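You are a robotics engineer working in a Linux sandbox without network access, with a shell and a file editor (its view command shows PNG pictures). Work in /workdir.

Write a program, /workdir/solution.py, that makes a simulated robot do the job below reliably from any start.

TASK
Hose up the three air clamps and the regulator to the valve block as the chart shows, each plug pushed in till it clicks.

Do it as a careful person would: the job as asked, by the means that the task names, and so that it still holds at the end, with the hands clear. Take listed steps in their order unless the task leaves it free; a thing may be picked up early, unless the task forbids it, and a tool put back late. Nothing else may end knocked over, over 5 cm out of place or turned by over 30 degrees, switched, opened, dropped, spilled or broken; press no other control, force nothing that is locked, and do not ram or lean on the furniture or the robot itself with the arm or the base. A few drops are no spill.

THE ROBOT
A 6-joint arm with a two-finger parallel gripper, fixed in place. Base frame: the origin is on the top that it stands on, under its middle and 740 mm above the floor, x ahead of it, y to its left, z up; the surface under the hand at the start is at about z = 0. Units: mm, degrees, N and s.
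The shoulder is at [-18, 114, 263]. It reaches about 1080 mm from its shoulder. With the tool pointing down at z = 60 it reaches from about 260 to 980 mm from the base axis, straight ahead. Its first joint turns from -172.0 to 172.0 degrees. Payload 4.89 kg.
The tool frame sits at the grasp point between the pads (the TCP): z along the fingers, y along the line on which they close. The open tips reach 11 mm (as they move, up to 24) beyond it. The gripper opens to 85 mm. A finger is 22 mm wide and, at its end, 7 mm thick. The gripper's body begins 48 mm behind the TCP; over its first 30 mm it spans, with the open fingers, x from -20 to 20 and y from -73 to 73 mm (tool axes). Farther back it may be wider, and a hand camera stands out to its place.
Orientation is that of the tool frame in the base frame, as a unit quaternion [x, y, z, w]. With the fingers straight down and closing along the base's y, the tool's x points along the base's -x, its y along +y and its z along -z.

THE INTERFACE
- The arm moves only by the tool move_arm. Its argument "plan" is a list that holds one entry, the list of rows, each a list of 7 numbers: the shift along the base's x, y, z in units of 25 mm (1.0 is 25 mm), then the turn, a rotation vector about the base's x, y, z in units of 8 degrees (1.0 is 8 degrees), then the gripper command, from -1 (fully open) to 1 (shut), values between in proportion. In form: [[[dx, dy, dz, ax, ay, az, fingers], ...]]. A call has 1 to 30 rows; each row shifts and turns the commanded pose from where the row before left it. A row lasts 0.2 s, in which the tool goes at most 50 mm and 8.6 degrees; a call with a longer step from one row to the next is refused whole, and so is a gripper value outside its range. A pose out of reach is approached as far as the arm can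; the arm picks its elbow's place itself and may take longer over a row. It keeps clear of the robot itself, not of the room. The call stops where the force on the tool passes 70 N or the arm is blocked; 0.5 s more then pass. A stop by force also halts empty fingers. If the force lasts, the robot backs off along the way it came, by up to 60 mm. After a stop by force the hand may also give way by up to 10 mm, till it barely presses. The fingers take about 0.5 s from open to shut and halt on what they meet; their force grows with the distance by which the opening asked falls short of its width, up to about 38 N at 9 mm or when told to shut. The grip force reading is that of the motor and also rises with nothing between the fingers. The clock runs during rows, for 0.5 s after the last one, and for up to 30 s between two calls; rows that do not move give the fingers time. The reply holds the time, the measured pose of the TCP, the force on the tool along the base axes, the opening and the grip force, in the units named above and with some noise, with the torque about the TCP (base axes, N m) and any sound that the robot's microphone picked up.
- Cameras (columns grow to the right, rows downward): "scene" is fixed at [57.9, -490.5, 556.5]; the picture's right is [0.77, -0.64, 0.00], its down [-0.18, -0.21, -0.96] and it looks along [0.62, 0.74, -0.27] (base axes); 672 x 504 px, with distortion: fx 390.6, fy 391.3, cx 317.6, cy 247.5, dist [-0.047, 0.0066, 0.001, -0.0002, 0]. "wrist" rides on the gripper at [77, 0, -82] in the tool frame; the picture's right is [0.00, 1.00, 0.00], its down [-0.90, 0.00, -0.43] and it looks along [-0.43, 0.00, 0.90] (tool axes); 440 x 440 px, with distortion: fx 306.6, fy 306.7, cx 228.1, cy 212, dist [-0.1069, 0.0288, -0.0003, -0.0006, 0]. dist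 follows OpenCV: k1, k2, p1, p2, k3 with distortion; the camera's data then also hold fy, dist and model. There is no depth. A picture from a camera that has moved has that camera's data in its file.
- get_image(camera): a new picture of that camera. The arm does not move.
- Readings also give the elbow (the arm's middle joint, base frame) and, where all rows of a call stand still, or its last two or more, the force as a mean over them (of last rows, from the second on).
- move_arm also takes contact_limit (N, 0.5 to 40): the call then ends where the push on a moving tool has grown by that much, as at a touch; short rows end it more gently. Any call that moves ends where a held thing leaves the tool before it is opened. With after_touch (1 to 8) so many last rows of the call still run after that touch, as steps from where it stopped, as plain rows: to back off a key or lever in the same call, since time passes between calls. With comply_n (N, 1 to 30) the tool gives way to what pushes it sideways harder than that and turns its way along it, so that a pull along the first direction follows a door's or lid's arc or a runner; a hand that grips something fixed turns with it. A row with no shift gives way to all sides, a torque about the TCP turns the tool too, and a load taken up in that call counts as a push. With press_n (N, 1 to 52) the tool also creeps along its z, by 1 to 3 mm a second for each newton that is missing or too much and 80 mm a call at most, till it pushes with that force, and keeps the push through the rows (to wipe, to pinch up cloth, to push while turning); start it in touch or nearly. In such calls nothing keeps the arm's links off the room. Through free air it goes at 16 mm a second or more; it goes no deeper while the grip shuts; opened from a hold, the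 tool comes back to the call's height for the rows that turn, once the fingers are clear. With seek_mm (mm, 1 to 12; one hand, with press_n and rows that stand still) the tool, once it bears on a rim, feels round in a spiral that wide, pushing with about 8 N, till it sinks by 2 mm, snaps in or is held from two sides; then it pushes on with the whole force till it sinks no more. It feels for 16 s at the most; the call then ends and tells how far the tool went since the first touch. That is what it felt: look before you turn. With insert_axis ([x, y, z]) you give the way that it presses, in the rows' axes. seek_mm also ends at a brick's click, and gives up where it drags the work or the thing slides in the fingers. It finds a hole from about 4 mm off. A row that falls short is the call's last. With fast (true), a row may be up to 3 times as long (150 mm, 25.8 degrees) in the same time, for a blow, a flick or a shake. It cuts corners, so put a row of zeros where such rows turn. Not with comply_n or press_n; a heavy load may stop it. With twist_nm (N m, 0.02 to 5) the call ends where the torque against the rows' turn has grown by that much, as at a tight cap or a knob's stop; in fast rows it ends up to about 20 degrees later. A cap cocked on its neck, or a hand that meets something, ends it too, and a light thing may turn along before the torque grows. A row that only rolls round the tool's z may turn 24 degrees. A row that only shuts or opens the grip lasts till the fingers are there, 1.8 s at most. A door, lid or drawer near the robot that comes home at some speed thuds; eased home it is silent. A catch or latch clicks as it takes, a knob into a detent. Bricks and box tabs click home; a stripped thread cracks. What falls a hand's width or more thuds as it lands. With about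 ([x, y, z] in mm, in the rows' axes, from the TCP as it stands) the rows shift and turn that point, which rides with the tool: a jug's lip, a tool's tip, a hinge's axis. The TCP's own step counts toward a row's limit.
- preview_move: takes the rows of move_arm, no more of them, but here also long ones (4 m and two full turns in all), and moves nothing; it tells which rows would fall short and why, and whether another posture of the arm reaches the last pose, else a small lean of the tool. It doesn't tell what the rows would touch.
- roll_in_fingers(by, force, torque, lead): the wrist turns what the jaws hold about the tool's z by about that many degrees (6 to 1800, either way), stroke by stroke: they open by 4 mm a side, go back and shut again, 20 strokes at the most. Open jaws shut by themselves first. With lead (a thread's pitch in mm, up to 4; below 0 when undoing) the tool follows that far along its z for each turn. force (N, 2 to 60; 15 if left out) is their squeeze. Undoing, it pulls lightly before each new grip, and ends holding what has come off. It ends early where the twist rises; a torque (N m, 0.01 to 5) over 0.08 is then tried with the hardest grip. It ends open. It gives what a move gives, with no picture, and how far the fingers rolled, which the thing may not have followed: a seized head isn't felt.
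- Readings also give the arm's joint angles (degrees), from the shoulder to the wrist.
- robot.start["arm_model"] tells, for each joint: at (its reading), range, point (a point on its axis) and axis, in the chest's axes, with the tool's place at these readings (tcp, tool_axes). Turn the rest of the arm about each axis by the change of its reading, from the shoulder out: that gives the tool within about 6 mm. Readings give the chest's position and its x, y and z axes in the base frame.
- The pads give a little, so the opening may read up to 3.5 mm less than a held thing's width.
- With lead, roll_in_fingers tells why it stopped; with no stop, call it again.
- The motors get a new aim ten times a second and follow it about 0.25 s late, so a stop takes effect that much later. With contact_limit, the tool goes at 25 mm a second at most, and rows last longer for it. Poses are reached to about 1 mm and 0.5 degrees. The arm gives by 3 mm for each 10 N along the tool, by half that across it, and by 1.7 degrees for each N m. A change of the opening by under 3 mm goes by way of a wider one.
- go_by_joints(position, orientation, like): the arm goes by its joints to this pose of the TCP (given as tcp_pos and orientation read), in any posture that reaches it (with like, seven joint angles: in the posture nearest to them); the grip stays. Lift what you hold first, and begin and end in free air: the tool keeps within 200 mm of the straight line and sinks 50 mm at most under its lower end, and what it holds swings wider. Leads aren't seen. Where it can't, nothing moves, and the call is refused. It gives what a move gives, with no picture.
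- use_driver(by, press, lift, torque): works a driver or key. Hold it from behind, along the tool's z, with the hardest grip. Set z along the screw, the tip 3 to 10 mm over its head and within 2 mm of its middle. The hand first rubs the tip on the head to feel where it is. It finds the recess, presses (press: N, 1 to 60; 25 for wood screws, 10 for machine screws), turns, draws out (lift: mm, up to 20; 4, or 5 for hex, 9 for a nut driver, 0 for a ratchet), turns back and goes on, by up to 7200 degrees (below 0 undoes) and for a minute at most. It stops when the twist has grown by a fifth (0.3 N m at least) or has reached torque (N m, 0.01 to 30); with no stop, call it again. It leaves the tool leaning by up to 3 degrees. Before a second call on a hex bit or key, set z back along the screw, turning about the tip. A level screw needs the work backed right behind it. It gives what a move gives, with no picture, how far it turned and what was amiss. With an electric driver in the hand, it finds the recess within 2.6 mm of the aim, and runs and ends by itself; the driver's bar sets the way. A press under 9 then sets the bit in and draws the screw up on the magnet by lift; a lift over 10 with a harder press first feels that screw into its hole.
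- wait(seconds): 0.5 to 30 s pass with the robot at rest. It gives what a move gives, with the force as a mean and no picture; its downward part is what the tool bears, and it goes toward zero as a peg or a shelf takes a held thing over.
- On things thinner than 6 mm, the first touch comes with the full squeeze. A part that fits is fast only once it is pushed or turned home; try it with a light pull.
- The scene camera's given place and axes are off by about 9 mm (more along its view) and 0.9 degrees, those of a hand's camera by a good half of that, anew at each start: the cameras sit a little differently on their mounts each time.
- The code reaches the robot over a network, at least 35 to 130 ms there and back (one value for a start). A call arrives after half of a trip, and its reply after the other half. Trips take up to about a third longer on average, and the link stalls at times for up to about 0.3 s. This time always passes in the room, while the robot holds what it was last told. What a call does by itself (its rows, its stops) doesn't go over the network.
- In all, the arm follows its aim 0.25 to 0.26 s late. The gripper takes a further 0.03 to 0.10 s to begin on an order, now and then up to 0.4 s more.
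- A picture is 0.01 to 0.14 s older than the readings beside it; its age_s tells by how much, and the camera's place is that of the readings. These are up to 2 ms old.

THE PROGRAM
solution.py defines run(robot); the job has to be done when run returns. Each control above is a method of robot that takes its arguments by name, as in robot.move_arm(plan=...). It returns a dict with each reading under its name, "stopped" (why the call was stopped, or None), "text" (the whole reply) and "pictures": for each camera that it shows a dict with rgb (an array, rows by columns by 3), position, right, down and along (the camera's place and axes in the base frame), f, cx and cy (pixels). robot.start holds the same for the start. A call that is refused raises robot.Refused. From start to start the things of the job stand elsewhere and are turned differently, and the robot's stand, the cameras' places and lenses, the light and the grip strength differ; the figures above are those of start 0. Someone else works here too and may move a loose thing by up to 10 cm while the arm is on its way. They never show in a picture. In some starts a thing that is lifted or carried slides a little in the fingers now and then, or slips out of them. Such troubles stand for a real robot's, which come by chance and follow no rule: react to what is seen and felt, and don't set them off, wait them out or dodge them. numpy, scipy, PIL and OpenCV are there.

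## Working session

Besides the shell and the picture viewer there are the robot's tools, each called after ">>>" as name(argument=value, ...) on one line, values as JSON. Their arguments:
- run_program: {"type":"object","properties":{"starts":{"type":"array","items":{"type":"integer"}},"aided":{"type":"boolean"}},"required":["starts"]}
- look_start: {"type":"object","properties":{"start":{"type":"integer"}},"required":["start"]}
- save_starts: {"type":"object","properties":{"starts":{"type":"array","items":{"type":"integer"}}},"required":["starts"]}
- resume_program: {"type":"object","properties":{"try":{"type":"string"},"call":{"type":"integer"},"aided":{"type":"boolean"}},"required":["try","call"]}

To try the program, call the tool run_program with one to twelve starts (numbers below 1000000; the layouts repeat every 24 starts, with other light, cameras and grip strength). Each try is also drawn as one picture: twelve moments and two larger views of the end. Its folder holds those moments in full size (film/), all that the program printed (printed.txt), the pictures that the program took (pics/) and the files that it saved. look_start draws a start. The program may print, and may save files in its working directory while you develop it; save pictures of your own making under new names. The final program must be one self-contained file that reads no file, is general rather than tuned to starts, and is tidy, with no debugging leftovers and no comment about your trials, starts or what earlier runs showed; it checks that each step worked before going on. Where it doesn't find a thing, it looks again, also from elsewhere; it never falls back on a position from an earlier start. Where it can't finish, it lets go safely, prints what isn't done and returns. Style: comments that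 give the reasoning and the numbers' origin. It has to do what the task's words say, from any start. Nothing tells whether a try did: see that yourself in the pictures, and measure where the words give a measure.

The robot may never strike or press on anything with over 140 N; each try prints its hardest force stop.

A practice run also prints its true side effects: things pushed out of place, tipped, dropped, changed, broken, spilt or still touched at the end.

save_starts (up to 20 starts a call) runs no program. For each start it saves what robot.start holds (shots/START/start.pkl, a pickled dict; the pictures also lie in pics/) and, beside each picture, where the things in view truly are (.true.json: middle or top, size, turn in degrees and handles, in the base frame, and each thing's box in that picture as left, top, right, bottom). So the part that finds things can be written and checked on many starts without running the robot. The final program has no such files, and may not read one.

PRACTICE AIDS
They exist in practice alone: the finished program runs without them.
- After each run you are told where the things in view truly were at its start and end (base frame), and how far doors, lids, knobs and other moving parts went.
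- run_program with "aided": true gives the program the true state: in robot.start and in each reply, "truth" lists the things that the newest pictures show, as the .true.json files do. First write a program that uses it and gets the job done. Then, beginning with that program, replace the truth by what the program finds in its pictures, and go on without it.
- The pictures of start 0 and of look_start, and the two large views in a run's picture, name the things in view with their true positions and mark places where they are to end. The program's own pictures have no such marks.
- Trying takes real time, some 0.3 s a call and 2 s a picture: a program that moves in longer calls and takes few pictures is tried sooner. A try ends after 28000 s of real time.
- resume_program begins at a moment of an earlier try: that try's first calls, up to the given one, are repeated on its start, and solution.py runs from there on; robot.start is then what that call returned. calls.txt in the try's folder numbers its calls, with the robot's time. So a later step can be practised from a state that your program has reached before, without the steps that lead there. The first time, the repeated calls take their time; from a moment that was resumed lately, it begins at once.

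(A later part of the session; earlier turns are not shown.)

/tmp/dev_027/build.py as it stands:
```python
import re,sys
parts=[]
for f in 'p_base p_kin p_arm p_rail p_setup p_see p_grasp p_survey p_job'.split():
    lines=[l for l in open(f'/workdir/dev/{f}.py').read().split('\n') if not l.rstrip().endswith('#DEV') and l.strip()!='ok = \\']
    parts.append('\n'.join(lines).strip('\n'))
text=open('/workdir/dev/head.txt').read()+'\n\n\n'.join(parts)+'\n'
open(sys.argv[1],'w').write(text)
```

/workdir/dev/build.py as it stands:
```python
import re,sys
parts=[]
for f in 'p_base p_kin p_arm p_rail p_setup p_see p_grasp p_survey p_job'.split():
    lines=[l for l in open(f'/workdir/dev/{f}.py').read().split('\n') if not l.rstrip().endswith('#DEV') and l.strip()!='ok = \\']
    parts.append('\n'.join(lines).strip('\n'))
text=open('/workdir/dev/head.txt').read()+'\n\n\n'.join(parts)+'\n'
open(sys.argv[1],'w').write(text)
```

>>> run_program(starts=[305,270,271,272,273,274,277,282,283,284,285,286])

```text
start 305: the program ran to its end; ended at 1783 s after 954 calls; force stops 0; side effects: none; picture: runs/033_start305/film.png
truly, at the start (base frame, mm): red air hose middle [215.0, -255.0, 4.0]; red hose plug middle [186.0, -129.0, 8.0], turned 2.0 degrees; red hose plug middle [233.0, -128.0, 8.0], turned 2.0 degrees; blue air hose middle [366.0, -330.0, 4.0]; blue hose plug middle [325.0, -208.0, 8.0], turned 8.0 degrees; blue hose plug middle [372.0, -202.0, 8.0], turned 8.0 degrees; yellow air hose middle [449.0, -282.0, 4.0]; yellow hose plug middle [441.0, -153.0, 8.0], turned -7.0 degrees; yellow hose plug middle [487.0, -158.0, 8.0], turned -7.0 degrees; blue air hose middle [576.0, -244.0, 4.0]; blue hose plug middle [554.0, -117.0, 8.0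], turned 0.0 degrees; blue hose plug middle [601.0, -117.0, 8.0], turned 0.0 degrees; yellow air hose middle [752.0, -259.0, 19.0]; yellow hose plug middle [667.0, -166.0, 9.0], turned -122.0 degrees; yellow hose plug middle [690.0, -151.0, 8.0], turned -150.0 degrees; blue air hose middle [814.0, -297.0, 19.0]
truly, at the end (base frame, mm): red air hose middle [349.0, -188.0, 41.0]; red hose plug middle [255.0, -69.0, 50.0], turned 0.0 degrees; red hose plug middle [442.0, -69.0, 50.0], turned 0.0 degrees; blue air hose middle [444.0, -185.0, 40.0]; blue hose plug middle [337.0, -69.0, 50.0], turned 0.0 degrees; blue hose plug middle [550.0, -69.0, 50.0], turned -1.0 degrees; yellow air hose middle [479.0, -185.0, 37.0]; yellow hose plug middle [373.0, -69.0, 50.0], turned 0.0 degrees; yellow hose plug middle [586.0, -69.0, 50.0], turned 0.0 degrees; blue air hose middle [603.0, -179.0, 34.0]; blue hose plug middle [478.0, -69.0, 50.0], turned 1.0 degrees; yellow air hose middle [636.0, -178.0, 35.0]; yellow hose plug middle [514.0, -69.0, 50.0], turned -179.0 degrees; blue air hose middle [730.0, -186.0, 41.0]; blue hose plug middle [622.0, -69.0, 50.0], turned 1.0 degrees; yellow air hose middle [742.0, -182.0, 41.0]
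RESULT 14 1783.0 []

start 270: the program ran to its end; ended at 1155 s after 652 calls; force stops 0; side effects: none; picture: runs/033_start270/film.png
truly, at the start (base frame, mm): red air hose middle [195.0, -299.0, 4.0]; red hose plug middle [158.0, -176.0, 8.0], turned 6.0 degrees; red hose plug middle [204.0, -171.0, 8.0], turned 6.0 degrees; blue air hose middle [334.0, -353.0, 4.0]; blue hose plug middle [334.0, -224.0, 8.0], turned -10.0 degrees; blue hose plug middle [380.0, -232.0, 8.0], turned -10.0 degrees; yellow air hose middle [471.0, -336.0, 4.0]; yellow hose plug middle [430.0, -214.0, 8.0], turned 8.0 degrees; yellow hose plug middle [476.0, -207.0, 8.0], turned 8.0 degrees; blue air hose middle [591.0, -310.0, 7.0]; blue hose plug middle [540.0, -190.0, 8.0], turned 14.0 degrees; blue hose plug middle [584.0, -183.0, 8.0], turned 14.0 degrees; yellow air hose middle [654.0, -344.0, 6.0]; yellow hose plug middle [654.0, -217.0, 8.0], turned -12.0 degrees; yellow hose plug middle [703.0, -223.0, 8.0], turned -12.0 degrees; blue air hose middle [796.0, -364.0, 4.0]
truly, at the end (base frame, mm): red air hose middle [349.0, -238.0, 38.0]; red hose plug middle [255.0, -119.0, 50.0], turned 0.0 degrees; red hose plug middle [442.0, -119.0, 50.0], turned 0.0 degrees; blue air hose middle [445.0, -235.0, 35.0]; blue hose plug middle [337.0, -119.0, 50.0], turned 1.0 degrees; blue hose plug middle [550.0, -119.0, 50.0], turned 0.0 degrees; yellow air hose middle [480.0, -234.0, 33.0]; yellow hose plug middle [373.0, -119.0, 50.0], turned 1.0 degrees; yellow hose plug middle [586.0, -119.0, 50.0], turned -1.0 degrees; blue air hose middle [602.0, -228.0, 33.0]; blue hose plug middle [478.0, -119.0, 50.0], turned 1.0 degrees; yellow air hose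 middle [638.0, -228.0, 31.0]; yellow hose plug middle [514.0, -119.0, 50.0], turned 1.0 degrees; blue air hose middle [724.0, -236.0, 36.0]; blue hose plug middle [622.0, -119.0, 50.0], turned 1.0 degrees; yellow air hose middle [761.0, -236.0, 39.0]
RESULT 14 1154.9 []

start 271: the program ran to its end; ended at 1089 s after 595 calls; force stops 0; side effects: none; picture: runs/033_start271/film.png
truly, at the start (base frame, mm): red air hose middle [490.0, 213.0, 4.0]; red hose plug middle [362.0, 200.0, 8.0], turned 85.0 degrees; red hose plug middle [366.0, 247.0, 8.0], turned 85.0 degrees; blue air hose middle [392.0, 314.0, 4.0]; blue hose plug middle [263.0, 306.0, 8.0], turned 83.0 degrees; blue hose plug middle [269.0, 353.0, 8.0], turned 83.0 degrees; yellow air hose middle [417.0, 427.0, 4.0]; yellow hose plug middle [288.0, 421.0, 8.0], turned 82.0 degrees; yellow hose plug middle [295.0, 468.0, 8.0], turned 82.0 degrees; blue air hose middle [414.0, 487.0, 7.0]; blue hose plug middle [291.0, 495.0, 9.0], turned -87.0 degrees; blue hose plug middle [298.0, 536.0, 8.0], turned -118.0 degrees; yellow air hose middle [408.0, 594.0, 4.0]; yellow hose plug middle [284.0, 624.0, 8.0], turned 66.0 degrees; yellow hose plug middle [296.0, 660.0, 8.0], turned 68.0 degrees; blue air hose middle [440.0, 759.0, 7.0]
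truly, at the end (base frame, mm): red air hose middle [338.0, 349.0, 38.0]; red hose plug middle [219.0, 255.0, 50.0], turned 90.0 degrees; red hose plug middle [219.0, 442.0, 50.0], turned 90.0 degrees; blue air hose middle [334.0, 455.0, 37.0]; blue hose plug middle [219.0, 337.0, 50.0], turned 91.0 degrees; blue hose plug middle [219.0, 550.0, 50.0], turned 90.0 degrees; yellow air hose middle [333.0, 469.0, 35.0]; yellow hose plug middle [220.0, 373.0, 50.0], turned 90.0 degrees; yellow hose plug middle [220.0, 585.0, 50.0], turned 89.0 degrees; blue air hose middle [328.0, 602.0, 34.0]; blue hose plug middle [219.0, 726.0, 50.0], turned -91.0 degrees; blue hose plug middle [219.0, 478.0, 50.0], turned -89.0 degrees; yellow air hose middle [328.0, 638.0, 30.0]; yellow hose plug middle [219.0, 514.0, 50.0], turned 91.0 degrees; yellow hose plug middle [219.0, 762.0, 50.0], turned 89.0 degrees; blue air hose middle [336.0, 732.0, 40.0]
RESULT 14 1089.2 []

start 272: the program ran to its end; ended at 1498 s after 838 calls; force stops 0; side effects: none; picture: runs/033_start272/film.png
truly, at the start (base frame, mm): red air hose middle [460.0, 192.0, 4.0]; red hose plug middle [337.0, 153.0, 8.0], turned 97.0 degrees; red hose plug middle [331.0, 199.0, 8.0], turned 98.0 degrees; blue air hose middle [395.0, 349.0, 5.0]; blue hose plug middle [302.0, 260.0, 8.0], turned 123.0 degrees; blue hose plug middle [275.0, 300.0, 8.0], turned 122.0 degrees; yellow air hose middle [433.0, 344.0, 13.0]; yellow hose plug middle [308.0, 357.0, 8.0], turned -92.0 degrees; yellow hose plug middle [317.0, 391.0, 8.0], turned -114.0 degrees; blue air hose middle [394.0, 444.0, 6.0]; blue hose plug middle [271.0, 483.0, 8.0], turned 63.0 degrees; blue hose plug middle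 [291.0, 521.0, 8.0], turned 64.0 degrees; yellow air hose middle [462.0, 553.0, 4.0]; yellow hose plug middle [334.0, 565.0, 8.0], turned 74.0 degrees; yellow hose plug middle [347.0, 610.0, 8.0], turned 74.0 degrees; blue air hose middle [395.0, 689.0, 4.0]
truly, at the end (base frame, mm): red air hose middle [339.0, 299.0, 43.0]; red hose plug middle [219.0, 205.0, 50.0], turned 90.0 degrees; red hose plug middle [219.0, 392.0, 50.0], turned 89.0 degrees; blue air hose middle [335.0, 395.0, 37.0]; blue hose plug middle [219.0, 287.0, 50.0], turned 91.0 degrees; blue hose plug middle [219.0, 500.0, 50.0], turned 90.0 degrees; yellow air hose middle [333.0, 421.0, 34.0]; yellow hose plug middle [219.0, 535.0, 50.0], turned -91.0 degrees; yellow hose plug middle [220.0, 323.0, 50.0], turned -89.0 degrees; blue air hose middle [328.0, 552.0, 32.0]; blue hose plug middle [219.0, 428.0, 50.0], turned 91.0 degrees; blue hose plug middle [219.0, 676.0, 50.0], turned 89.0 degrees; yellow air hose middle [328.0, 588.0, 33.0]; yellow hose plug middle [219.0, 464.0, 50.0], turned 91.0 degrees; blue air hose middle [336.0, 673.0, 35.0]; blue hose plug middle [219.0, 572.0, 50.0], turned 90.0 degrees
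RESULT 14 1498.3 []

start 273: the program ran to its end; ended at 1060 s after 589 calls; force stops 0; side effects: none; picture: runs/033_start273/film.png
truly, at the start (base frame, mm): red air hose middle [326.0, 105.0, 4.0]; red hose plug middle [197.0, 116.0, 8.0], turned 75.0 degrees; red hose plug middle [209.0, 161.0, 8.0], turned 75.0 degrees; blue air hose middle [366.0, 202.0, 4.0]; blue hose plug middle [243.0, 242.0, 8.0], turned 61.0 degrees; blue hose plug middle [266.0, 283.0, 8.0], turned 61.0 degrees; yellow air hose middle [351.0, 388.0, 4.0]; yellow hose plug middle [233.0, 336.0, 8.0], turned 103.0 degrees; yellow hose plug middle [222.0, 382.0, 8.0], turned 103.0 degrees; blue air hose middle [388.0, 491.0, 4.0]; blue hose plug middle [259.0, 483.0, 8.0], turned 83.0 degrees; blue hose plug middle [264.0, 530.0, 8.0], turned 83.0 degrees; yellow air hose middle [366.0, 598.0, 4.0]; yellow hose plug middle [240.0, 572.0, 8.0], turned 91.0 degrees; yellow hose plug middle [239.0, 619.0, 8.0], turned 91.0 degrees; blue air hose middle [412.0, 687.0, 4.0]
truly, at the end (base frame, mm): red air hose middle [288.0, 299.0, 39.0]; red hose plug middle [169.0, 205.0, 50.0], turned 91.0 degrees; red hose plug middle [169.0, 392.0, 50.0], turned 90.0 degrees; blue air hose middle [285.0, 395.0, 38.0]; blue hose plug middle [169.0, 287.0, 50.0], turned 91.0 degrees; blue hose plug middle [169.0, 500.0, 50.0], turned 90.0 degrees; yellow air hose middle [284.0, 430.0, 35.0]; yellow hose plug middle [169.0, 323.0, 50.0], turned 90.0 degrees; yellow hose plug middle [169.0, 536.0, 50.0], turned 89.0 degrees; blue air hose middle [277.0, 553.0, 30.0]; blue hose plug middle [169.0, 428.0, 50.0], turned 91.0 degrees; blue hose plug middle [169.0, 677.0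, 50.0], turned 89.0 degrees; yellow air hose middle [278.0, 588.0, 31.0]; yellow hose plug middle [169.0, 464.0, 50.0], turned 91.0 degrees; yellow hose plug middle [169.0, 713.0, 50.0], turned 89.0 degrees; blue air hose middle [280.0, 671.0, 28.0]
RESULT 14 1060.0 []

start 274: the program ran to its end; ended at 1798 s after 983 calls; force stops 0; side effects: none; picture: runs/033_start274/film.png
truly, at the start (base frame, mm): red air hose middle [228.0, -313.0, 4.0]; red hose plug middle [224.0, -184.0, 8.0], turned -9.0 degrees; red hose plug middle [270.0, -191.0, 8.0], turned -9.0 degrees; blue air hose middle [302.0, -301.0, 4.0]; blue hose plug middle [320.0, -173.0, 8.0], turned -19.0 degrees; blue hose plug middle [365.0, -188.0, 8.0], turned -19.0 degrees; yellow air hose middle [441.0, -288.0, 4.0]; yellow hose plug middle [435.0, -159.0, 8.0], turned -8.0 degrees; yellow hose plug middle [481.0, -165.0, 8.0], turned -8.0 degrees; blue air hose middle [547.0, -253.0, 6.0]; blue hose plug middle [531.0, -125.0, 8.0], turned -2.0 degrees; blue hose plug middle [561.0, -128.0, 8.0], turned 3.0 degrees; yellow air hose middle [602.0, -250.0, 6.0]; yellow hose plug middle [615.0, -122.0, 8.0], turned -17.0 degrees; yellow hose plug middle [656.0, -132.0, 8.0], turned -15.0 degrees; blue air hose middle [727.0, -308.0, 4.0]
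truly, at the end (base frame, mm): red air hose middle [350.0, -188.0, 35.0]; red hose plug middle [255.0, -69.0, 50.0], turned 0.0 degrees; red hose plug middle [442.0, -69.0, 50.0], turned 0.0 degrees; blue air hose middle [444.0, -184.0, 36.0]; blue hose plug middle [337.0, -69.0, 50.0], turned 0.0 degrees; blue hose plug middle [550.0, -69.0, 50.0], turned 0.0 degrees; yellow air hose middle [481.0, -184.0, 33.0]; yellow hose plug middle [373.0, -69.0, 50.0], turned 0.0 degrees; yellow hose plug middle [586.0, -69.0, 50.0], turned -1.0 degrees; blue air hose middle [602.0, -178.0, 30.0]; blue hose plug middle [478.0, -69.0, 50.0], turned 1.0 degrees; blue hose plug middle [727.0, -69.0, 50.0], turned -1.0 degrees; yellow air hose middle [636.0, -178.0, 31.0]; yellow hose plug middle [514.0, -69.0, 50.0], turned 1.0 degrees; yellow hose plug middle [763.0, -70.0, 50.0], turned -1.0 degrees; blue air hose middle [717.0, -180.0, 31.0]
RESULT 14 1797.6 []

start 277: the program ran to its end; ended at 1451 s after 794 calls; force stops 0; side effects: none; picture: runs/033_start277/film.png
truly, at the start (base frame, mm): red air hose middle [162.0, -276.0, 4.0]; red hose plug middle [223.0, -162.0, 8.0], turned -39.0 degrees; red hose plug middle [260.0, -191.0, 8.0], turned -39.0 degrees; blue air hose middle [283.0, -305.0, 6.0]; blue hose plug middle [286.0, -179.0, 9.0], turned -177.0 degrees; blue hose plug middle [327.0, -188.0, 8.0], turned 155.0 degrees; yellow air hose middle [416.0, -349.0, 4.0]; yellow hose plug middle [403.0, -221.0, 8.0], turned -5.0 degrees; yellow hose plug middle [456.0, -225.0, 8.0], turned -8.0 degrees; blue air hose middle [548.0, -334.0, 4.0]; blue hose plug middle [537.0, -205.0, 8.0], turned -5.0 degrees; blue hose plug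 middle [583.0, -210.0, 8.0], turned -5.0 degrees; yellow air hose middle [664.0, -361.0, 4.0]; yellow hose plug middle [631.0, -236.0, 8.0], turned 4.0 degrees; yellow hose plug middle [678.0, -233.0, 8.0], turned 4.0 degrees; blue air hose middle [756.0, -395.0, 4.0]
truly, at the end (base frame, mm): red air hose middle [350.0, -239.0, 40.0]; red hose plug middle [255.0, -119.0, 50.0], turned 1.0 degrees; red hose plug middle [442.0, -119.0, 50.0], turned 0.0 degrees; blue air hose middle [444.0, -235.0, 40.0]; blue hose plug middle [550.0, -119.0, 50.0], turned 180.0 degrees; blue hose plug middle [337.0, -120.0, 50.0], turned -179.0 degrees; yellow air hose middle [480.0, -235.0, 36.0]; yellow hose plug middle [373.0, -119.0, 50.0], turned 1.0 degrees; yellow hose plug middle [586.0, -119.0, 50.0], turned -1.0 degrees; blue air hose middle [602.0, -228.0, 32.0]; blue hose plug middle [478.0, -119.0, 50.0], turned 1.0 degrees; blue hose plug middle [727.0, -119.0, 50.0], turned -1.0 degrees; yellow air hose middle [639.0, -229.0, 34.0]; yellow hose plug middle [514.0, -120.0, 50.0], turned 1.0 degrees; yellow hose plug middle [763.0, -119.0, 50.0], turned -1.0 degrees; blue air hose middle [724.0, -236.0, 36.0]
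RESULT 14 1450.7 []

start 282: the program ran to its end; ended at 1141 s after 637 calls; force stops 0; side effects: none; picture: runs/033_start282/film.png
truly, at the start (base frame, mm): red air hose middle [180.0, -304.0, 4.0]; red hose plug middle [192.0, -176.0, 8.0], turned -16.0 degrees; red hose plug middle [237.0, -189.0, 8.0], turned -16.0 degrees; blue air hose middle [320.0, -332.0, 4.0]; blue hose plug middle [328.0, -203.0, 8.0], turned -14.0 degrees; blue hose plug middle [374.0, -215.0, 8.0], turned -14.0 degrees; yellow air hose middle [441.0, -312.0, 6.0]; yellow hose plug middle [461.0, -188.0, 9.0], turned 175.0 degrees; yellow hose plug middle [497.0, -200.0, 8.0], turned 150.0 degrees; blue air hose middle [588.0, -246.0, 4.0]; blue hose plug middle [576.0, -120.0, 8.0], turned -3.0 degrees; blue hose plug middle [595.0, -119.0, 8.0], turned 6.0 degrees; yellow air hose middle [656.0, -262.0, 4.0]; yellow hose plug middle [654.0, -133.0, 8.0], turned -10.0 degrees; yellow hose plug middle [701.0, -141.0, 8.0], turned -10.0 degrees; blue air hose middle [817.0, -268.0, 4.0]
truly, at the end (base frame, mm): red air hose middle [349.0, -189.0, 41.0]; red hose plug middle [255.0, -69.0, 50.0], turned 0.0 degrees; red hose plug middle [442.0, -69.0, 50.0], turned -1.0 degrees; blue air hose middle [445.0, -185.0, 39.0]; blue hose plug middle [337.0, -69.0, 50.0], turned 1.0 degrees; blue hose plug middle [550.0, -69.0, 50.0], turned 0.0 degrees; yellow air hose middle [479.0, -184.0, 37.0]; yellow hose plug middle [586.0, -69.0, 50.0], turned 179.0 degrees; yellow hose plug middle [373.0, -69.0, 50.0], turned -179.0 degrees; blue air hose middle [602.0, -178.0, 33.0]; blue hose plug middle [478.0, -69.0, 50.0], turned 1.0 degrees; yellow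 air hose middle [637.0, -179.0, 35.0]; yellow hose plug middle [514.0, -69.0, 50.0], turned 1.0 degrees; blue air hose middle [724.0, -186.0, 36.0]; blue hose plug middle [622.0, -70.0, 50.0], turned 1.0 degrees; yellow air hose middle [760.0, -186.0, 39.0]
RESULT 14 1141.4 []

start 283: the program ran to its end; ended at 1004 s after 571 calls; force stops 0; side effects: none; picture: runs/033_start283/film.png
truly, at the start (base frame, mm): red air hose middle [204.0, -292.0, 4.0]; red hose plug middle [226.0, -164.0, 8.0], turned -20.0 degrees; red hose plug middle [270.0, -181.0, 8.0], turned -20.0 degrees; blue air hose middle [421.0, -353.0, 4.0]; blue hose plug middle [329.0, -262.0, 8.0], turned 35.0 degrees; blue hose plug middle [368.0, -236.0, 8.0], turned 35.0 degrees; yellow air hose middle [345.0, -278.0, 14.0]; yellow hose plug middle [382.0, -160.0, 8.0], turned -22.0 degrees; yellow hose plug middle [426.0, -177.0, 8.0], turned -22.0 degrees; blue air hose middle [554.0, -308.0, 4.0]; blue hose plug middle [498.0, -191.0, 8.0], turned 15.0 degrees; blue hose plug middle [544.0, -179.0, 8.0], turned 15.0 degrees; yellow air hose middle [689.0, -332.0, 4.0]; yellow hose plug middle [656.0, -207.0, 8.0], turned 4.0 degrees; yellow hose plug middle [703.0, -204.0, 8.0], turned 4.0 degrees; blue air hose middle [760.0, -332.0, 4.0]
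truly, at the end (base frame, mm): red air hose middle [349.0, -238.0, 40.0]; red hose plug middle [255.0, -119.0, 50.0], turned 1.0 degrees; red hose plug middle [442.0, -119.0, 50.0], turned 0.0 degrees; blue air hose middle [445.0, -235.0, 37.0]; blue hose plug middle [337.0, -119.0, 50.0], turned 0.0 degrees; blue hose plug middle [550.0, -119.0, 50.0], turned 0.0 degrees; yellow air hose middle [472.0, -235.0, 38.0]; yellow hose plug middle [373.0, -119.0, 50.0], turned 1.0 degrees; yellow hose plug middle [586.0, -119.0, 50.0], turned -1.0 degrees; blue air hose middle [603.0, -229.0, 33.0]; blue hose plug middle [478.0, -119.0, 50.0], turned 1.0 degrees; blue hose plug middle [727.0, -119.0, 50.0], turned -1.0 degrees; yellow air hose middle [638.0, -228.0, 32.0]; yellow hose plug middle [514.0, -119.0, 50.0], turned 1.0 degrees; yellow hose plug middle [763.0, -119.0, 50.0], turned -1.0 degrees; blue air hose middle [724.0, -236.0, 36.0]
RESULT 14 1004.4 []

start 284: the program ran to its end; ended at 1233 s after 682 calls; force stops 0; side effects: none; picture: runs/033_start284/film.png
truly, at the start (base frame, mm): red air hose middle [201.0, -324.0, 4.0]; red hose plug middle [209.0, -195.0, 8.0], turned -14.0 degrees; red hose plug middle [254.0, -207.0, 8.0], turned -14.0 degrees; blue air hose middle [277.0, -308.0, 4.0]; blue hose plug middle [303.0, -182.0, 8.0], turned -22.0 degrees; blue hose plug middle [347.0, -200.0, 8.0], turned -22.0 degrees; yellow air hose middle [490.0, -364.0, 4.0]; yellow hose plug middle [432.0, -249.0, 8.0], turned 16.0 degrees; yellow hose plug middle [477.0, -236.0, 8.0], turned 16.0 degrees; blue air hose middle [606.0, -323.0, 7.0]; blue hose plug middle [537.0, -213.0, 8.0], turned 23.0 degrees; blue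 hose plug middle [579.0, -199.0, 8.0], turned 23.0 degrees; yellow air hose middle [673.0, -344.0, 6.0]; yellow hose plug middle [656.0, -220.0, 8.0], turned -4.0 degrees; yellow hose plug middle [691.0, -215.0, 8.0], turned 1.0 degrees; blue air hose middle [742.0, -302.0, 4.0]
truly, at the end (base frame, mm): red air hose middle [349.0, -238.0, 36.0]; red hose plug middle [255.0, -119.0, 50.0], turned 0.0 degrees; red hose plug middle [442.0, -119.0, 50.0], turned 0.0 degrees; blue air hose middle [445.0, -234.0, 35.0]; blue hose plug middle [337.0, -119.0, 50.0], turned 0.0 degrees; blue hose plug middle [550.0, -119.0, 50.0], turned -1.0 degrees; yellow air hose middle [485.0, -231.0, 32.0]; yellow hose plug middle [373.0, -119.0, 50.0], turned 1.0 degrees; yellow hose plug middle [586.0, -119.0, 50.0], turned 0.0 degrees; blue air hose middle [603.0, -228.0, 32.0]; blue hose plug middle [478.0, -119.0, 50.0], turned 1.0 degrees; blue hose plug middle [727.0, -119.0, 50.0], turned 0.0 degrees; yellow air hose middle [636.0, -228.0, 33.0]; yellow hose plug middle [514.0, -119.0, 50.0], turned 1.0 degrees; yellow hose plug middle [763.0, -119.0, 50.0], turned -1.0 degrees; blue air hose middle [722.0, -234.0, 30.0]
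RESULT 14 1232.6 []

start 285: the program ran to its end; ended at 1052 s after 577 calls; force stops 0; side effects: none; picture: runs/033_start285/film.png
truly, at the start (base frame, mm): red air hose middle [208.0, -286.0, 4.0]; red hose plug middle [214.0, -157.0, 8.0], turned -13.0 degrees; red hose plug middle [260.0, -168.0, 8.0], turned -13.0 degrees; blue air hose middle [413.0, -392.0, 9.0]; blue hose plug middle [327.0, -301.0, 10.0], turned -129.0 degrees; blue hose plug middle [359.0, -279.0, 8.0], turned -160.0 degrees; yellow air hose middle [417.0, -394.0, 9.0]; yellow hose plug middle [440.0, -269.0, 8.0], turned -21.0 degrees; yellow hose plug middle [484.0, -282.0, 8.0], turned -22.0 degrees; blue air hose middle [524.0, -300.0, 4.0]; blue hose plug middle [504.0, -170.0, 8.0], turned -10.0 degrees; blue hose plug middle [550.0, -178.0, 8.0], turned -10.0 degrees; yellow air hose middle [647.0, -341.0, 4.0]; yellow hose plug middle [657.0, -213.0, 8.0], turned -15.0 degrees; yellow hose plug middle [702.0, -225.0, 8.0], turned -15.0 degrees; blue air hose middle [771.0, -347.0, 4.0]
truly, at the end (base frame, mm): red air hose middle [350.0, -239.0, 44.0]; red hose plug middle [255.0, -119.0, 50.0], turned 0.0 degrees; red hose plug middle [442.0, -119.0, 50.0], turned 0.0 degrees; blue air hose middle [443.0, -234.0, 39.0]; blue hose plug middle [550.0, -119.0, 50.0], turned 180.0 degrees; blue hose plug middle [337.0, -119.0, 50.0], turned -179.0 degrees; yellow air hose middle [479.0, -233.0, 32.0]; yellow hose plug middle [373.0, -119.0, 50.0], turned 1.0 degrees; yellow hose plug middle [586.0, -119.0, 50.0], turned -1.0 degrees; blue air hose middle [607.0, -228.0, 33.0]; blue hose plug middle [478.0, -119.0, 50.0], turned 1.0 degrees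; blue hose plug middle [727.0, -119.0, 50.0], turned -1.0 degrees; yellow air hose middle [638.0, -228.0, 32.0]; yellow hose plug middle [514.0, -119.0, 50.0], turned 1.0 degrees; yellow hose plug middle [763.0, -119.0, 50.0], turned -1.0 degrees; blue air hose middle [724.0, -236.0, 37.0]
RESULT 14 1051.9 []

start 286: the program ran to its end; ended at 1406 s after 803 calls; force stops 0; side effects: none; picture: runs/033_start286/film.png
truly, at the start (base frame, mm): red air hose middle [176.0, -308.0, 4.0]; red hose plug middle [200.0, -181.0, 8.0], turned -21.0 degrees; red hose plug middle [244.0, -199.0, 8.0], turned -21.0 degrees; blue air hose middle [328.0, -309.0, 4.0]; blue hose plug middle [311.0, -181.0, 8.0], turned -3.0 degrees; blue hose plug middle [358.0, -184.0, 8.0], turned -3.0 degrees; yellow air hose middle [466.0, -280.0, 4.0]; yellow hose plug middle [410.0, -164.0, 8.0], turned 15.0 degrees; yellow hose plug middle [456.0, -152.0, 8.0], turned 15.0 degrees; blue air hose middle [563.0, -259.0, 6.0]; blue hose plug middle [540.0, -130.0, 8.0], turned 0.0 degrees; blue hose plug middle [598.0, -135.0, 8.0], turned -5.0 degrees; yellow air hose middle [578.0, -291.0, 9.0]; yellow hose plug middle [643.0, -183.0, 9.0], turned -40.0 degrees; yellow hose plug middle [671.0, -202.0, 9.0], turned -38.0 degrees; blue air hose middle [833.0, -312.0, 9.0]
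truly, at the end (base frame, mm): red air hose middle [349.0, -188.0, 40.0]; red hose plug middle [255.0, -69.0, 50.0], turned 1.0 degrees; red hose plug middle [442.0, -69.0, 50.0], turned 0.0 degrees; blue air hose middle [445.0, -185.0, 39.0]; blue hose plug middle [337.0, -69.0, 50.0], turned 0.0 degrees; blue hose plug middle [550.0, -69.0, 50.0], turned 0.0 degrees; yellow air hose middle [480.0, -185.0, 36.0]; yellow hose plug middle [373.0, -69.0, 50.0], turned 1.0 degrees; yellow hose plug middle [586.0, -69.0, 50.0], turned -1.0 degrees; blue air hose middle [609.0, -176.0, 31.0]; blue hose plug middle [479.0, -69.0, 50.0], turned 2.0 degrees; blue hose plug middle [727.0, -69.0, 50.0], turned 0.0 degrees; yellow air hose middle [630.0, -178.0, 34.0]; yellow hose plug middle [514.0, -69.0, 50.0], turned 0.0 degrees; yellow hose plug middle [762.0, -69.0, 50.0], turned -1.0 degrees; blue air hose middle [724.0, -186.0, 39.0]
RESULT 14 1405.8 []
```

```bash
cd /workdir/dev; for f in p_job p_grasp p_survey p_setup; do cp $f.py bak/${f}_033.py; done; python3 build.py bak/solution_033.py; python3 brief.py 033_start274 033_start305 033_start272 | cut -c1-230
```

```text
== 033_start274

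#0 s421 hose [y(405,-95,12), y(451,-84,12)] 2; 
#1 s320 hose [b(262,-125,0), b(308,-124,0)] 2 pick b(309,-125,0) [body a-6 l45 o30 c4.0] h0.9 f1 w17.2 move lay [ 356. -124.] -10 0.6; 
#3 s265 hose [b(262,-123,6), b(356,-124,-10)] 3; 
#4 s-187 hose [r(-219,-127,-8), r(-173,-134,-9)] 1; 
#5 s-86 hose [b(-123,-116,-18), b(-78,-132,-18)] 2; 
#6 s16 hose [y(-8,-102,-8), y(39,-108,-8)] 2; #7 1A b(88,-69,-2); 
#10 s146 mate (b(127,-38,-18), 27, 8) 99; #11 ORANGE OPEN y(212,-80,-35); 
#14 s146 mate (b(170,-31,8), 32, 11) 102 options [body! a-6 l45 o23 e[ 1. -4.] x[ 1. -8.] c11.7] [tube a-145 l10 y-34 r0.0 o26 c14.5] wedge 8.7 f2 wedge 7.5 f5 pick b(171,-32,8) [body! a-6 l45 o23 e[ 1. -4.] x[ 1. -8.] c11.7] h8.4
#19 s211 mate (y(220,-29,22,z19), 17, 8) 89 level h6.8 w17.2 pick y(220,-28,26,z14) [body a-5 l45 y-10 r0 o35 z7 x[ 0. -12.] c0.7] h0.6 f2 w17.2 1B r0 False home False; 
#22 s271 mate (y(167,-31,25), 17, 8) 89 pick y(170,-32,29) [body a-6 l45 o30 c0.0] h1.2 f1 w16.9 1B r0 False home False; 
#25 s151 mate (y(153,-46,36), 40, 9) 111 pick y(154,-48,37) [body a-6 l45 o30 c0.0] h0.7 f1 w17.2 1B r0 False home True; #28 3A b(264,-124,4); #31 WHITE CLOSE b(341,-128,-63); 
#34 s421 hose [y(405,-95,13), y(451,-84,12)] 1 pick y(405,-95,14) [body a-6 l45 o30 e[ 1. -4.] c1.2] h1.0 f1 w17.1 3B r0 False home False; #37 3B y(249,-38,-13); 
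#40 s326 mate (y(351,-99,-54), 29, 9) 100 pick y(350,-100,-54) [body a-6 l45 o30 e[ 20. -20.] c4.2] h0.7 f4 w17.2 WHITE OPEN r0 False home False; 
#43 s266 mate (y(340,-38,-31), 13, 8) 86 options [body a-5 l45 y20 r0 o39 slant e[ -4. -24.] c15.0] [tube a-205 l35 y8 r0.0 o26 c15.3] pick y(340,-38,-31) [body a-5 l45 y20 r0 o39 slant e[ -4. -24.] c15.0] h1.6 f6 w18.3 move lay [
#45 s386 mate (y(361,-57,-40), 8, 8) 80 pick y(360,-58,-41) [body a-6 l45 o30 e[ 27. -24.] c8.7] h0.6 f5 w17.1 WHITE OPEN r0 False home False lay [ 393. -113.] -55 1.5 stopped [420. -21. 42.] [-0. -0. -0.]; 
#49 s326 mate (y(357,-55,-40), 28, 8) 100 options [body! a-6 l45 o23 e[ 13. -22.] x[ 17. -26.] c13.4] [tube a-156 l10 y12 r0.0 o26 e[2. 4.] x[0. 0.] c15.0] wedge 7.2 f3 wedge 3.2 f4 pick y(356,-57,-40) [body! a-6 l45 o23 e[ 13. -2
#51 s266 mate (y(414,-172,-82), 20, 15) 85 pick y(413,-173,-82) [body a-6 l45 o30 c0.0] h0.7 f1 w16.8 WHITE OPEN r0 False| True; 
#55 s16 hose [y(-8,-102,-8), y(39,-108,-8)] 1 pick y(39,-108,-8) [body a-6 l45 o30 e[-1. -4.] x[-5. -8.] c1.2] h0.5 f1 w17.3 2B r0 False home False; 
#58 s-17 hose [y(-2,-84,43), y(145,-28,4)] 1 legs 12.0 28.0 pick y(145,-30,1) [body a-6 l45 o30 slant e[ 0. -20.] c1.0] h2.3 f4 w15.9 2B r0 False home True; #61 GREEN OPEN y(4,-87,49); #64 2A b(-79,-132,-19); #67 GREEN CLOSE b(-64
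#70 s-187 hose [r(-219,-127,-8), r(-173,-134,-8)] 1 pick r(-172,-134,-8) [body a-6 l45 o30 c0.0] h1.2 f1 w17.4 P r0 False home False; #73 P r(-16,-31,5); #76 REGULATOR OUT r(-167,-108,56); 
#79 s360; 
#80 s150; 
#81 s-80 All 7 hoses are connected as the chart shows, and every plug has clicked. RESULT 14 1797.6 [] ; 
== 033_start305

#0 s421 hose [y(462,-109,-63), y(439,-83,-38)]X1 2 swing -51 -5 0.0 9.7 0.8 pick y(439,-83,-38) [tube a-165 l10 y-7 r0.0 o26 z3 e[-6. 17.] x[0. 0.] c7.8] h3.7 f1 w5.4 move; 
#1 s353 hose [y(468,-98,-18), y(447,-98,4)]X1 5; 
#2 s320 hose [b(357,-176,45), b(380,-154,49)] 2; 
#3 s-187 hose [r(-256,-73,2), r(-209,-71,2)] 1; 
#4 s-86 hose [b(-116,-152,8), b(-70,-146,7)] 2; 
#5 s16 hose [y(-2,-96,-7), y(45,-102,-8)] 3; #6 1A b(112,-60,0); 
#9 s146 mate (b(153,-51,-32), 67, 6) 141; 
#10 s218 hose [y(296,-155,39), y(280,-170,60)]X1 5 wedge 8.4 f4 wedge 8.3 f4 pick y(279,-169,60) [body! a-6 l45 o23 c10.6] h7.9 f1 w15.4 move lay [288. -82.] 22 3.1; 
#12 s345 hose [y(250,-118,34), y(289,-84,33)] 4 pick y(289,-84,32) [body a-6 l45 o30 c0.0] h1.0 f1 w15.2 ORANGE OPEN r0 False| True; #16 ORANGE CLOSE b(152,-51,-32); 
#19 s211 mate (y(214,-80,43), 39, 9) (y(452,-87,-26), 71, 30) (y(470,-98,-38), 75, 36) 111 pick y(214,-80,44) [body a-6 l45 o30 c0.0] h1.4 f1 w15.9 carry stopped row 2: the held thing left the tool; the commande [216. -82. 68.]; #
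#25 s320 hose [b(309,-145,46|0.84), b(322,-128,52)] 1 options [body! a-8 l35 o23 c11.9] [tube a-86 l10 y3 r0.0 o26 e[ 3. -3.] x[0. 0.] c13.3] wedge 8.8 f4 wedge 8.8 f3 pick b(308,-143,47) [body! a-8 l35 o23 c11.9] h9.7 f1 w22.9 MI
#28 s372 hose [b(308,-145,46), b(325,-124,50)] 1 pick b(308,-143,45) [body a4 l10 o24 c10.1] h1.2 f1 w17.5 move lay [ 284. -153.] 34 3.5; 
#30 s412 hose [b(284,-157,37), b(316,-128,34)] 2 pick b(316,-127,32) [body a-6 l45 o30 x[ 0. -4.] c4.0] h0.7 f1 w17.2 move lay [ 380. -120.] 9 0.7; 
#32 s362 hose [b(284,-157,37), b(378,-118,10)] 2 pick b(378,-117,8) [body a-6 l45 o30 c4.0] h0.4 f1 w17.0 move lay [418. -78.] -1 1.0; 
#34 s316 hose [b(288,-150,46|0.85), b(416,-79,10)] 2 wedge 1.5 f1 wedge 0.3 f4 pick b(287,-149,47) [body! a-6 l45 o23 x[ 8. -4.] c5.6] h0.6 f1 w17.3 3A r0 OK; #37 WHITE CLOSE b(425,-56,-44); 
#40 s421 hose [y(311,-147,-98), y(304,-106,-74)]X1 1 legs 53.0 36.0 options [body a-6 l45 o30 z7 c14.0] [tube a-43 l10 y3 r0.0 o24 z11 e[-3. 8.] x[0. 0.] c25.6] no swing None pick y(302,-107,-73,z14) [body a-6 l45 o30 z7 c14.0] h3
#42 s188 hose [y(372,-204,-106|0.85), y(369,-182,-90)]X0 2 legs 59.0 25.0 options [body! a8 l45 y0 r-12 o23 z7 c16.8] None swing -103 0 0.0 27.4 3.5 pick y(369,-182,-90) [tube a-137 l10 y-8 r0.0 o22 z9 e[-4. 1.] x[0. 0.] c10.9] h8
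#44 s293 hose [y(323,-82,-40|0.85), y(310,-115,154)] 2 legs 40.0 42.0 options [body a5 l10 y-30 r0 o37 z13 e[ 3. 17.] x[ 3. 21.] c28.2] None swing -37 20 100.0 18.3 5.8 pick y(323,-82,-40|0.85) [tube a-171 l35 y-56 r0.0 o26 z20 e[
#46 s256 hose [y(326,-235,-61), y(212,-147,28,z19)]X1 2 legs 21.0 10.0 pick y(326,-234,-62) [body a-6 l45 o30 c4.0] h0.8 f0 w17.3 move lay [ 238. -195.] 7 17.8; 
#48 s211 hose [y(267,-204,-29), y(206,-146,26,z19)]X1 3 legs 16.0 16.0 options [body! a-12 l45 o23 z13 e[ 2. -4.] c19.3] [tube a-126 l35 y10 r0.0 o26 c13.3] swing 12 0 0.0 5.6 5.4 pick y(206,-146,26,z19) [tube a-155 l10 y2 r0.0 o2
#50 s311 hose [y(269,-213,-44), y(209,-143,25,z19)]X1 3 legs 14.0 15.0 options [body! a-12 l45 o23 z13 e[ 2. -4.] x[ 2. -8.] c20.4] [tube a-135 l10 y3 r0.0 o26 c13.4] pick y(209,-143,25,z19) [tube a-135 l10 y3 r0.0 o26 c13.4] h1.1
#55 s326 mate (y(356,-68,-38), 17, 12) 85 pick y(354,-68,-38) [body a-5 l45 y10 r0 o35 e[-27. 1.] x[-47. -35.] c8.3] h1.9 f2 w15.1 WHITE OPEN r0 BAD lay [ 412. -148.] -66 3.9; 
#58 s266 mate (y(422,-144,-73), 19, 15) 84 pick y(420,-144,-73) [body a-6 l45 o30 c0.0] h1.5 f1 w15.2 WHITE OPEN r0 False home True; #61 2B y(45,-102,-8); #64 GREEN OPEN y(8,-82,45); 
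#67 s-86 hose [b(-116,-152,8), b(-70,-146,8)] 1 pick b(-70,-145,8) [body a-6 l45 o30 c0.0] h0.9 f0 w17.2 carry stopped row 19: the held thing left the tool; the command [ 7. -106. 68.]; 
#70 s-101 hose [b(-111,-144,32), b(3,-106,9)] 1 legs 6.0 14.0 pick b(3,-106,8) [body a-6 l45 o30 c0.0] h0.7 f1 w17.2 2A r0 False home True; #73 GREEN CLOSE b(-75,-132,67); #76 P r(-210,-72,4); #79 REGULATOR OUT r(-170,-90,52); 
#82 s360; 
#83 s150; 
#84 s-80 reseat 5 1.5 True ['snap', 'snap'] 14; 
#85 s-80 All 7 hoses are connected as the chart shows, and every plug has clicked. RESULT 14 1783.0 [] ; 
== 033_start272

#0 s421 hose [y(403,-63,-20), y(448,-79,-20)] 2; 
#1 s320 hose [b(273,-61,0), b(320,-61,0)] 2 pick b(320,-62,0) [body a-6 l45 o30 c4.0] h1.2 f1 w16.9 move lay [360. -69.] -9 0.9; 
#3 s277 hose [b(274,-60,4), b(360,-68,-10)] 3 pick b(273,-62,4) [body a-6 l45 o30 c4.0] h0.4 f2 w17.0 move lay [ 314. -108.] -2 4.5; 
#5 s329 hose [b(315,-107,-9), b(351,-108,-8)] 4; 
#6 s-187 hose [r(-239,-130,8), r(-193,-124,8)] 1; 
#7 s-86 hose [b(-130,-94,34), b(-91,-68,33)] 2; 
#8 s16 hose [y(-3,-109,-26), y(-36,-101,-2)]X0 2 pick y(-2,-110,-26) [body a-6 l45 o28 c4.7] h0.8 f1 w17.3 move lay [-179. -77.] 15 2.0; 
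#10 s-65 hose [y(-176,-75,10), y(-34,-96,-22)] 3; #11 1A b(89,-64,-27); 
#14 s146 mate (b(143,-56,-32), 26, 7) (b(-94,-69,34), 40, 13) (b(-131,-94,34), 52, 19) 100; #15 1B y(172,-127,-16); #18 ORANGE OPEN y(222,-114,-58); #21 ORANGE CLOSE b(143,-56,-33); #24 3A b(315,-108,-8); #27 WHITE CLOSE b(342,-99
#33 s326 mate (y(390,-92,-52), 32, 12) (y(16,-94,-27|0.81), 61, 41) 100 pick y(388,-94,-52) [body a-6 l45 o30 e[-3. -2.] c1.2] h1.4 f1 w16.2 WHITE OPEN r-5 False| True; #37 2B y(15,-94,-29); 
#40 s34 mate (y(-98,-138,71), 10, 10) 80 pick y(-96,-138,72) [body a-5 l45 y20 r0 o39 c2.8] h1.4 f1 w21.7 MISS move; 
#43 s94 mate (y(-90,-136,73), 10, 10) 80 pick y(-88,-136,72) [body a1 l45 o30 c6.7] h2.1 f1 w22.1 MISS move; 
#46 s-26 mate (y(-88,-140,74), 10, 10) 80 wedge 7.9 f1 wedge 3.8 f1 pick y(-86,-140,72) [body! a-6 l45 o23 c7.4] h3.9 f0 w6.8 MISS move; 
#49 s34 mate (y(-54,-145,72), 9, 9) 80 options [body! a-6 l45 o23 c11.0] [tube a-56 l35 y-3 r0.0 o20 c14.1] wedge 5.8 f2 wedge 2.3 f3 pick y(-52,-144,70) [body! a-6 l45 o23 c11.0] h2.3 f1 w16.9 GREEN OPEN r0 OK; 
#52 s-86 hose [b(-55,-115,69), b(-48,-97,80)] 1 legs 13.0 27.0 no swing None wedge 17.2 f3 wedge 16.2 f4 pick b(-48,-96,78) [body! a-6 l45 o23 e[-1. -4.] x[-1. -8.] c10.2] h17.6 f3 w23.2 MISS move; 
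#55 s24 hose [b(-60,-117,71), b(-50,-96,80)] 1 legs 13.0 26.0 swing 73 0 0.0 29.7 0.8 pick b(-60,-117,71) [tube a-175 l10 y-6 r0.0 o26 z1 e[ 4. -2.] x[0. 0.] c7.6] h1.4 f1 w5.1 move; 
#56 s60 hose [b(-101,-241,66), b(110,-124,-5,z19)] 1 legs 5.0 16.0 wedge 9.3 f3 wedge 4.4 f4 level h6.0 w16.9 pick b(111,-124,-7,z14) [body! a-6 l45 o23 z7 e[-1. -8.] x[ -5. -36.] c7.8] h3.8 f2 w17.6 move lay [ -34. -156.] 21 1.6;
#58 s54 hose [b(-114,-225,50), b(-28,-153,24)] 2 legs 6.0 6.0 pick b(-114,-225,50) [body a-6 l45 o30 c4.0] h0.5 f1 w17.1 move lay [-106. -193.] 29 0.4; 
#60 s-61 hose [b(-109,-189,28), b(-31,-154,16)] 2 legs 5.0 4.0 pick b(-30,-153,15) [body a-6 l45 o30 e[8. 2.] c1.4] h14.1 f4 w29.9 MISS move; 
#63 s22 hose [b(-109,-188,28), b(-43,-151,19)] 2 legs 6.0 5.0 pick b(-42,-150,17) [body a-5 l45 y10 r0 o35 e[-7. -4.] x[-11. -4.] c4.1] h0.9 f2 w17.5 2A r0 False| True; 
#67 s-2 mate (b(-80,-163,68), 12, 12) 80 pick b(-79,-164,68) [body a-6 l45 o30 c0.0] h0.9 f0 w15.6 GREEN CLOSE r0 False| True; #71 P r(-193,-124,8); #74 REGULATOR OUT r(-182,-120,62); 
#77 s360; 
#78 s150; 
#79 s-80 All 7 hoses are connected as the chart shows, and every plug has clicked. RESULT 14 1498.3 [] ; 
```

```bash
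cd /workdir/dev; grep -E "^cal|seen" ../runs/033_start274/out.txt | cut -c1-200; python3 ev.py 033_start274 hand,stuck 19 58
```

```text
cal [441.67 -59.89  -1.12  90.04] [ 5.42 -2.55 -3.93  0.03  0.17  0.2 ] 0.07
  1A r0 seen [0.8 0.2] 2 s0.95 f0.5 | [ 0.9 19.1  0.3] True
  ORANGE OPEN r0 seen [-1.5 -1. ] 0 s0.98 f0.5 | [ 0.4 17.5  0.1] True
  ORANGE CLOSE r0 seen [-0.5  1. ] 0 s0.98 f0.8 | [ 0.2 19.5 -0.2] True
  1B r0 seen [ 0.5 -1. ] 0 s0.98 f0.7 | [ 0.7 17.7  1.9] False home False
  1B r0 seen [-2.  2.] 0 s0.96 f1.1 | [-0.1  9.8  2.4] False home False
  1B r0 seen [-1.  -0.8] 2 s0.96 f0.4 | [ 0.4 15.8 -0.1] False home True
  3A r0 seen [ 1.2 -3. ] 0 s0.97 f0.6 | [ 0.6 15.8 -0.1] True
  WHITE CLOSE r0 seen [0. 1.] 0 s0.97 f0.5 | [ 0.  19.6  0. ] True
  3B r0 seen [ 1. -1.] 0 s0.98 f0.4 | [ 2.8 13.   1.6] False home False
  3B r0 seen [-1.  5.] 0 s0.97 f0.4 | [ 0.1 23.6 -0.3] True
  WHITE OPEN r0 seen [-1.2  2. ] -2 s0.97 f0.5 | [-0.7 10.4  3.2] False home False
  WHITE OPEN r0 seen [-1.2  2. ] -2 s0.97 f0.5 | [-0.1  9.9  0.3] False home False
  WHITE OPEN r0 seen [-2.2  1.8] -2 s0.95 f0.5 | [-2.4  4.7  1.5] False | [-0.2 20.7  0.5] True
  2B r0 seen [-1.5  2. ] -2 s0.96 f0.4 | [-0.3 13.6  3.3] False home False
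  2B r0 seen [0. 2.] 0 s0.97 f0.3 | [ 0.4 15.9  3. ] False home True
  GREEN OPEN r0 seen [0.5 1. ] 1 s0.95 f0.3 | [ 0.5 19.5 -0.5] True
  2A r0 seen [0.8 1. ] 1 s0.96 f0.3 | [ 0.8 19.8  0.3] True
  GREEN CLOSE r0 seen [-0.5  0. ] 0 s0.98 f0.5 | [ 0.2 18.9  0. ] True
  P r0 seen [ 0.5 -1. ] 0 s0.94 f0.5 | [ 1.5 17.7  1. ] False home False
  P r0 seen [ 0.5 -1. ] 0 s0.98 f0.3 | [ 0.6 17.6 -0.1] True
  REGULATOR OUT r0 seen [0.5 3. ] 0 s0.94 f0.8 | [ 0.9 21.9 -0.8] True
033_start274 19to 20ho 21ha 22to 23ho 24ha 25to 26ho 27ha 28to 29ho 30ha 31to 32ho 33ha 34to 35ho 36ha 37to 38ho 39ha 40to 41ho 42ha 43to 44ho 45to 46ho 47ha 48st 49to 50ho 51to 52ho 53ha 54st 55to 56ho 57ha
```

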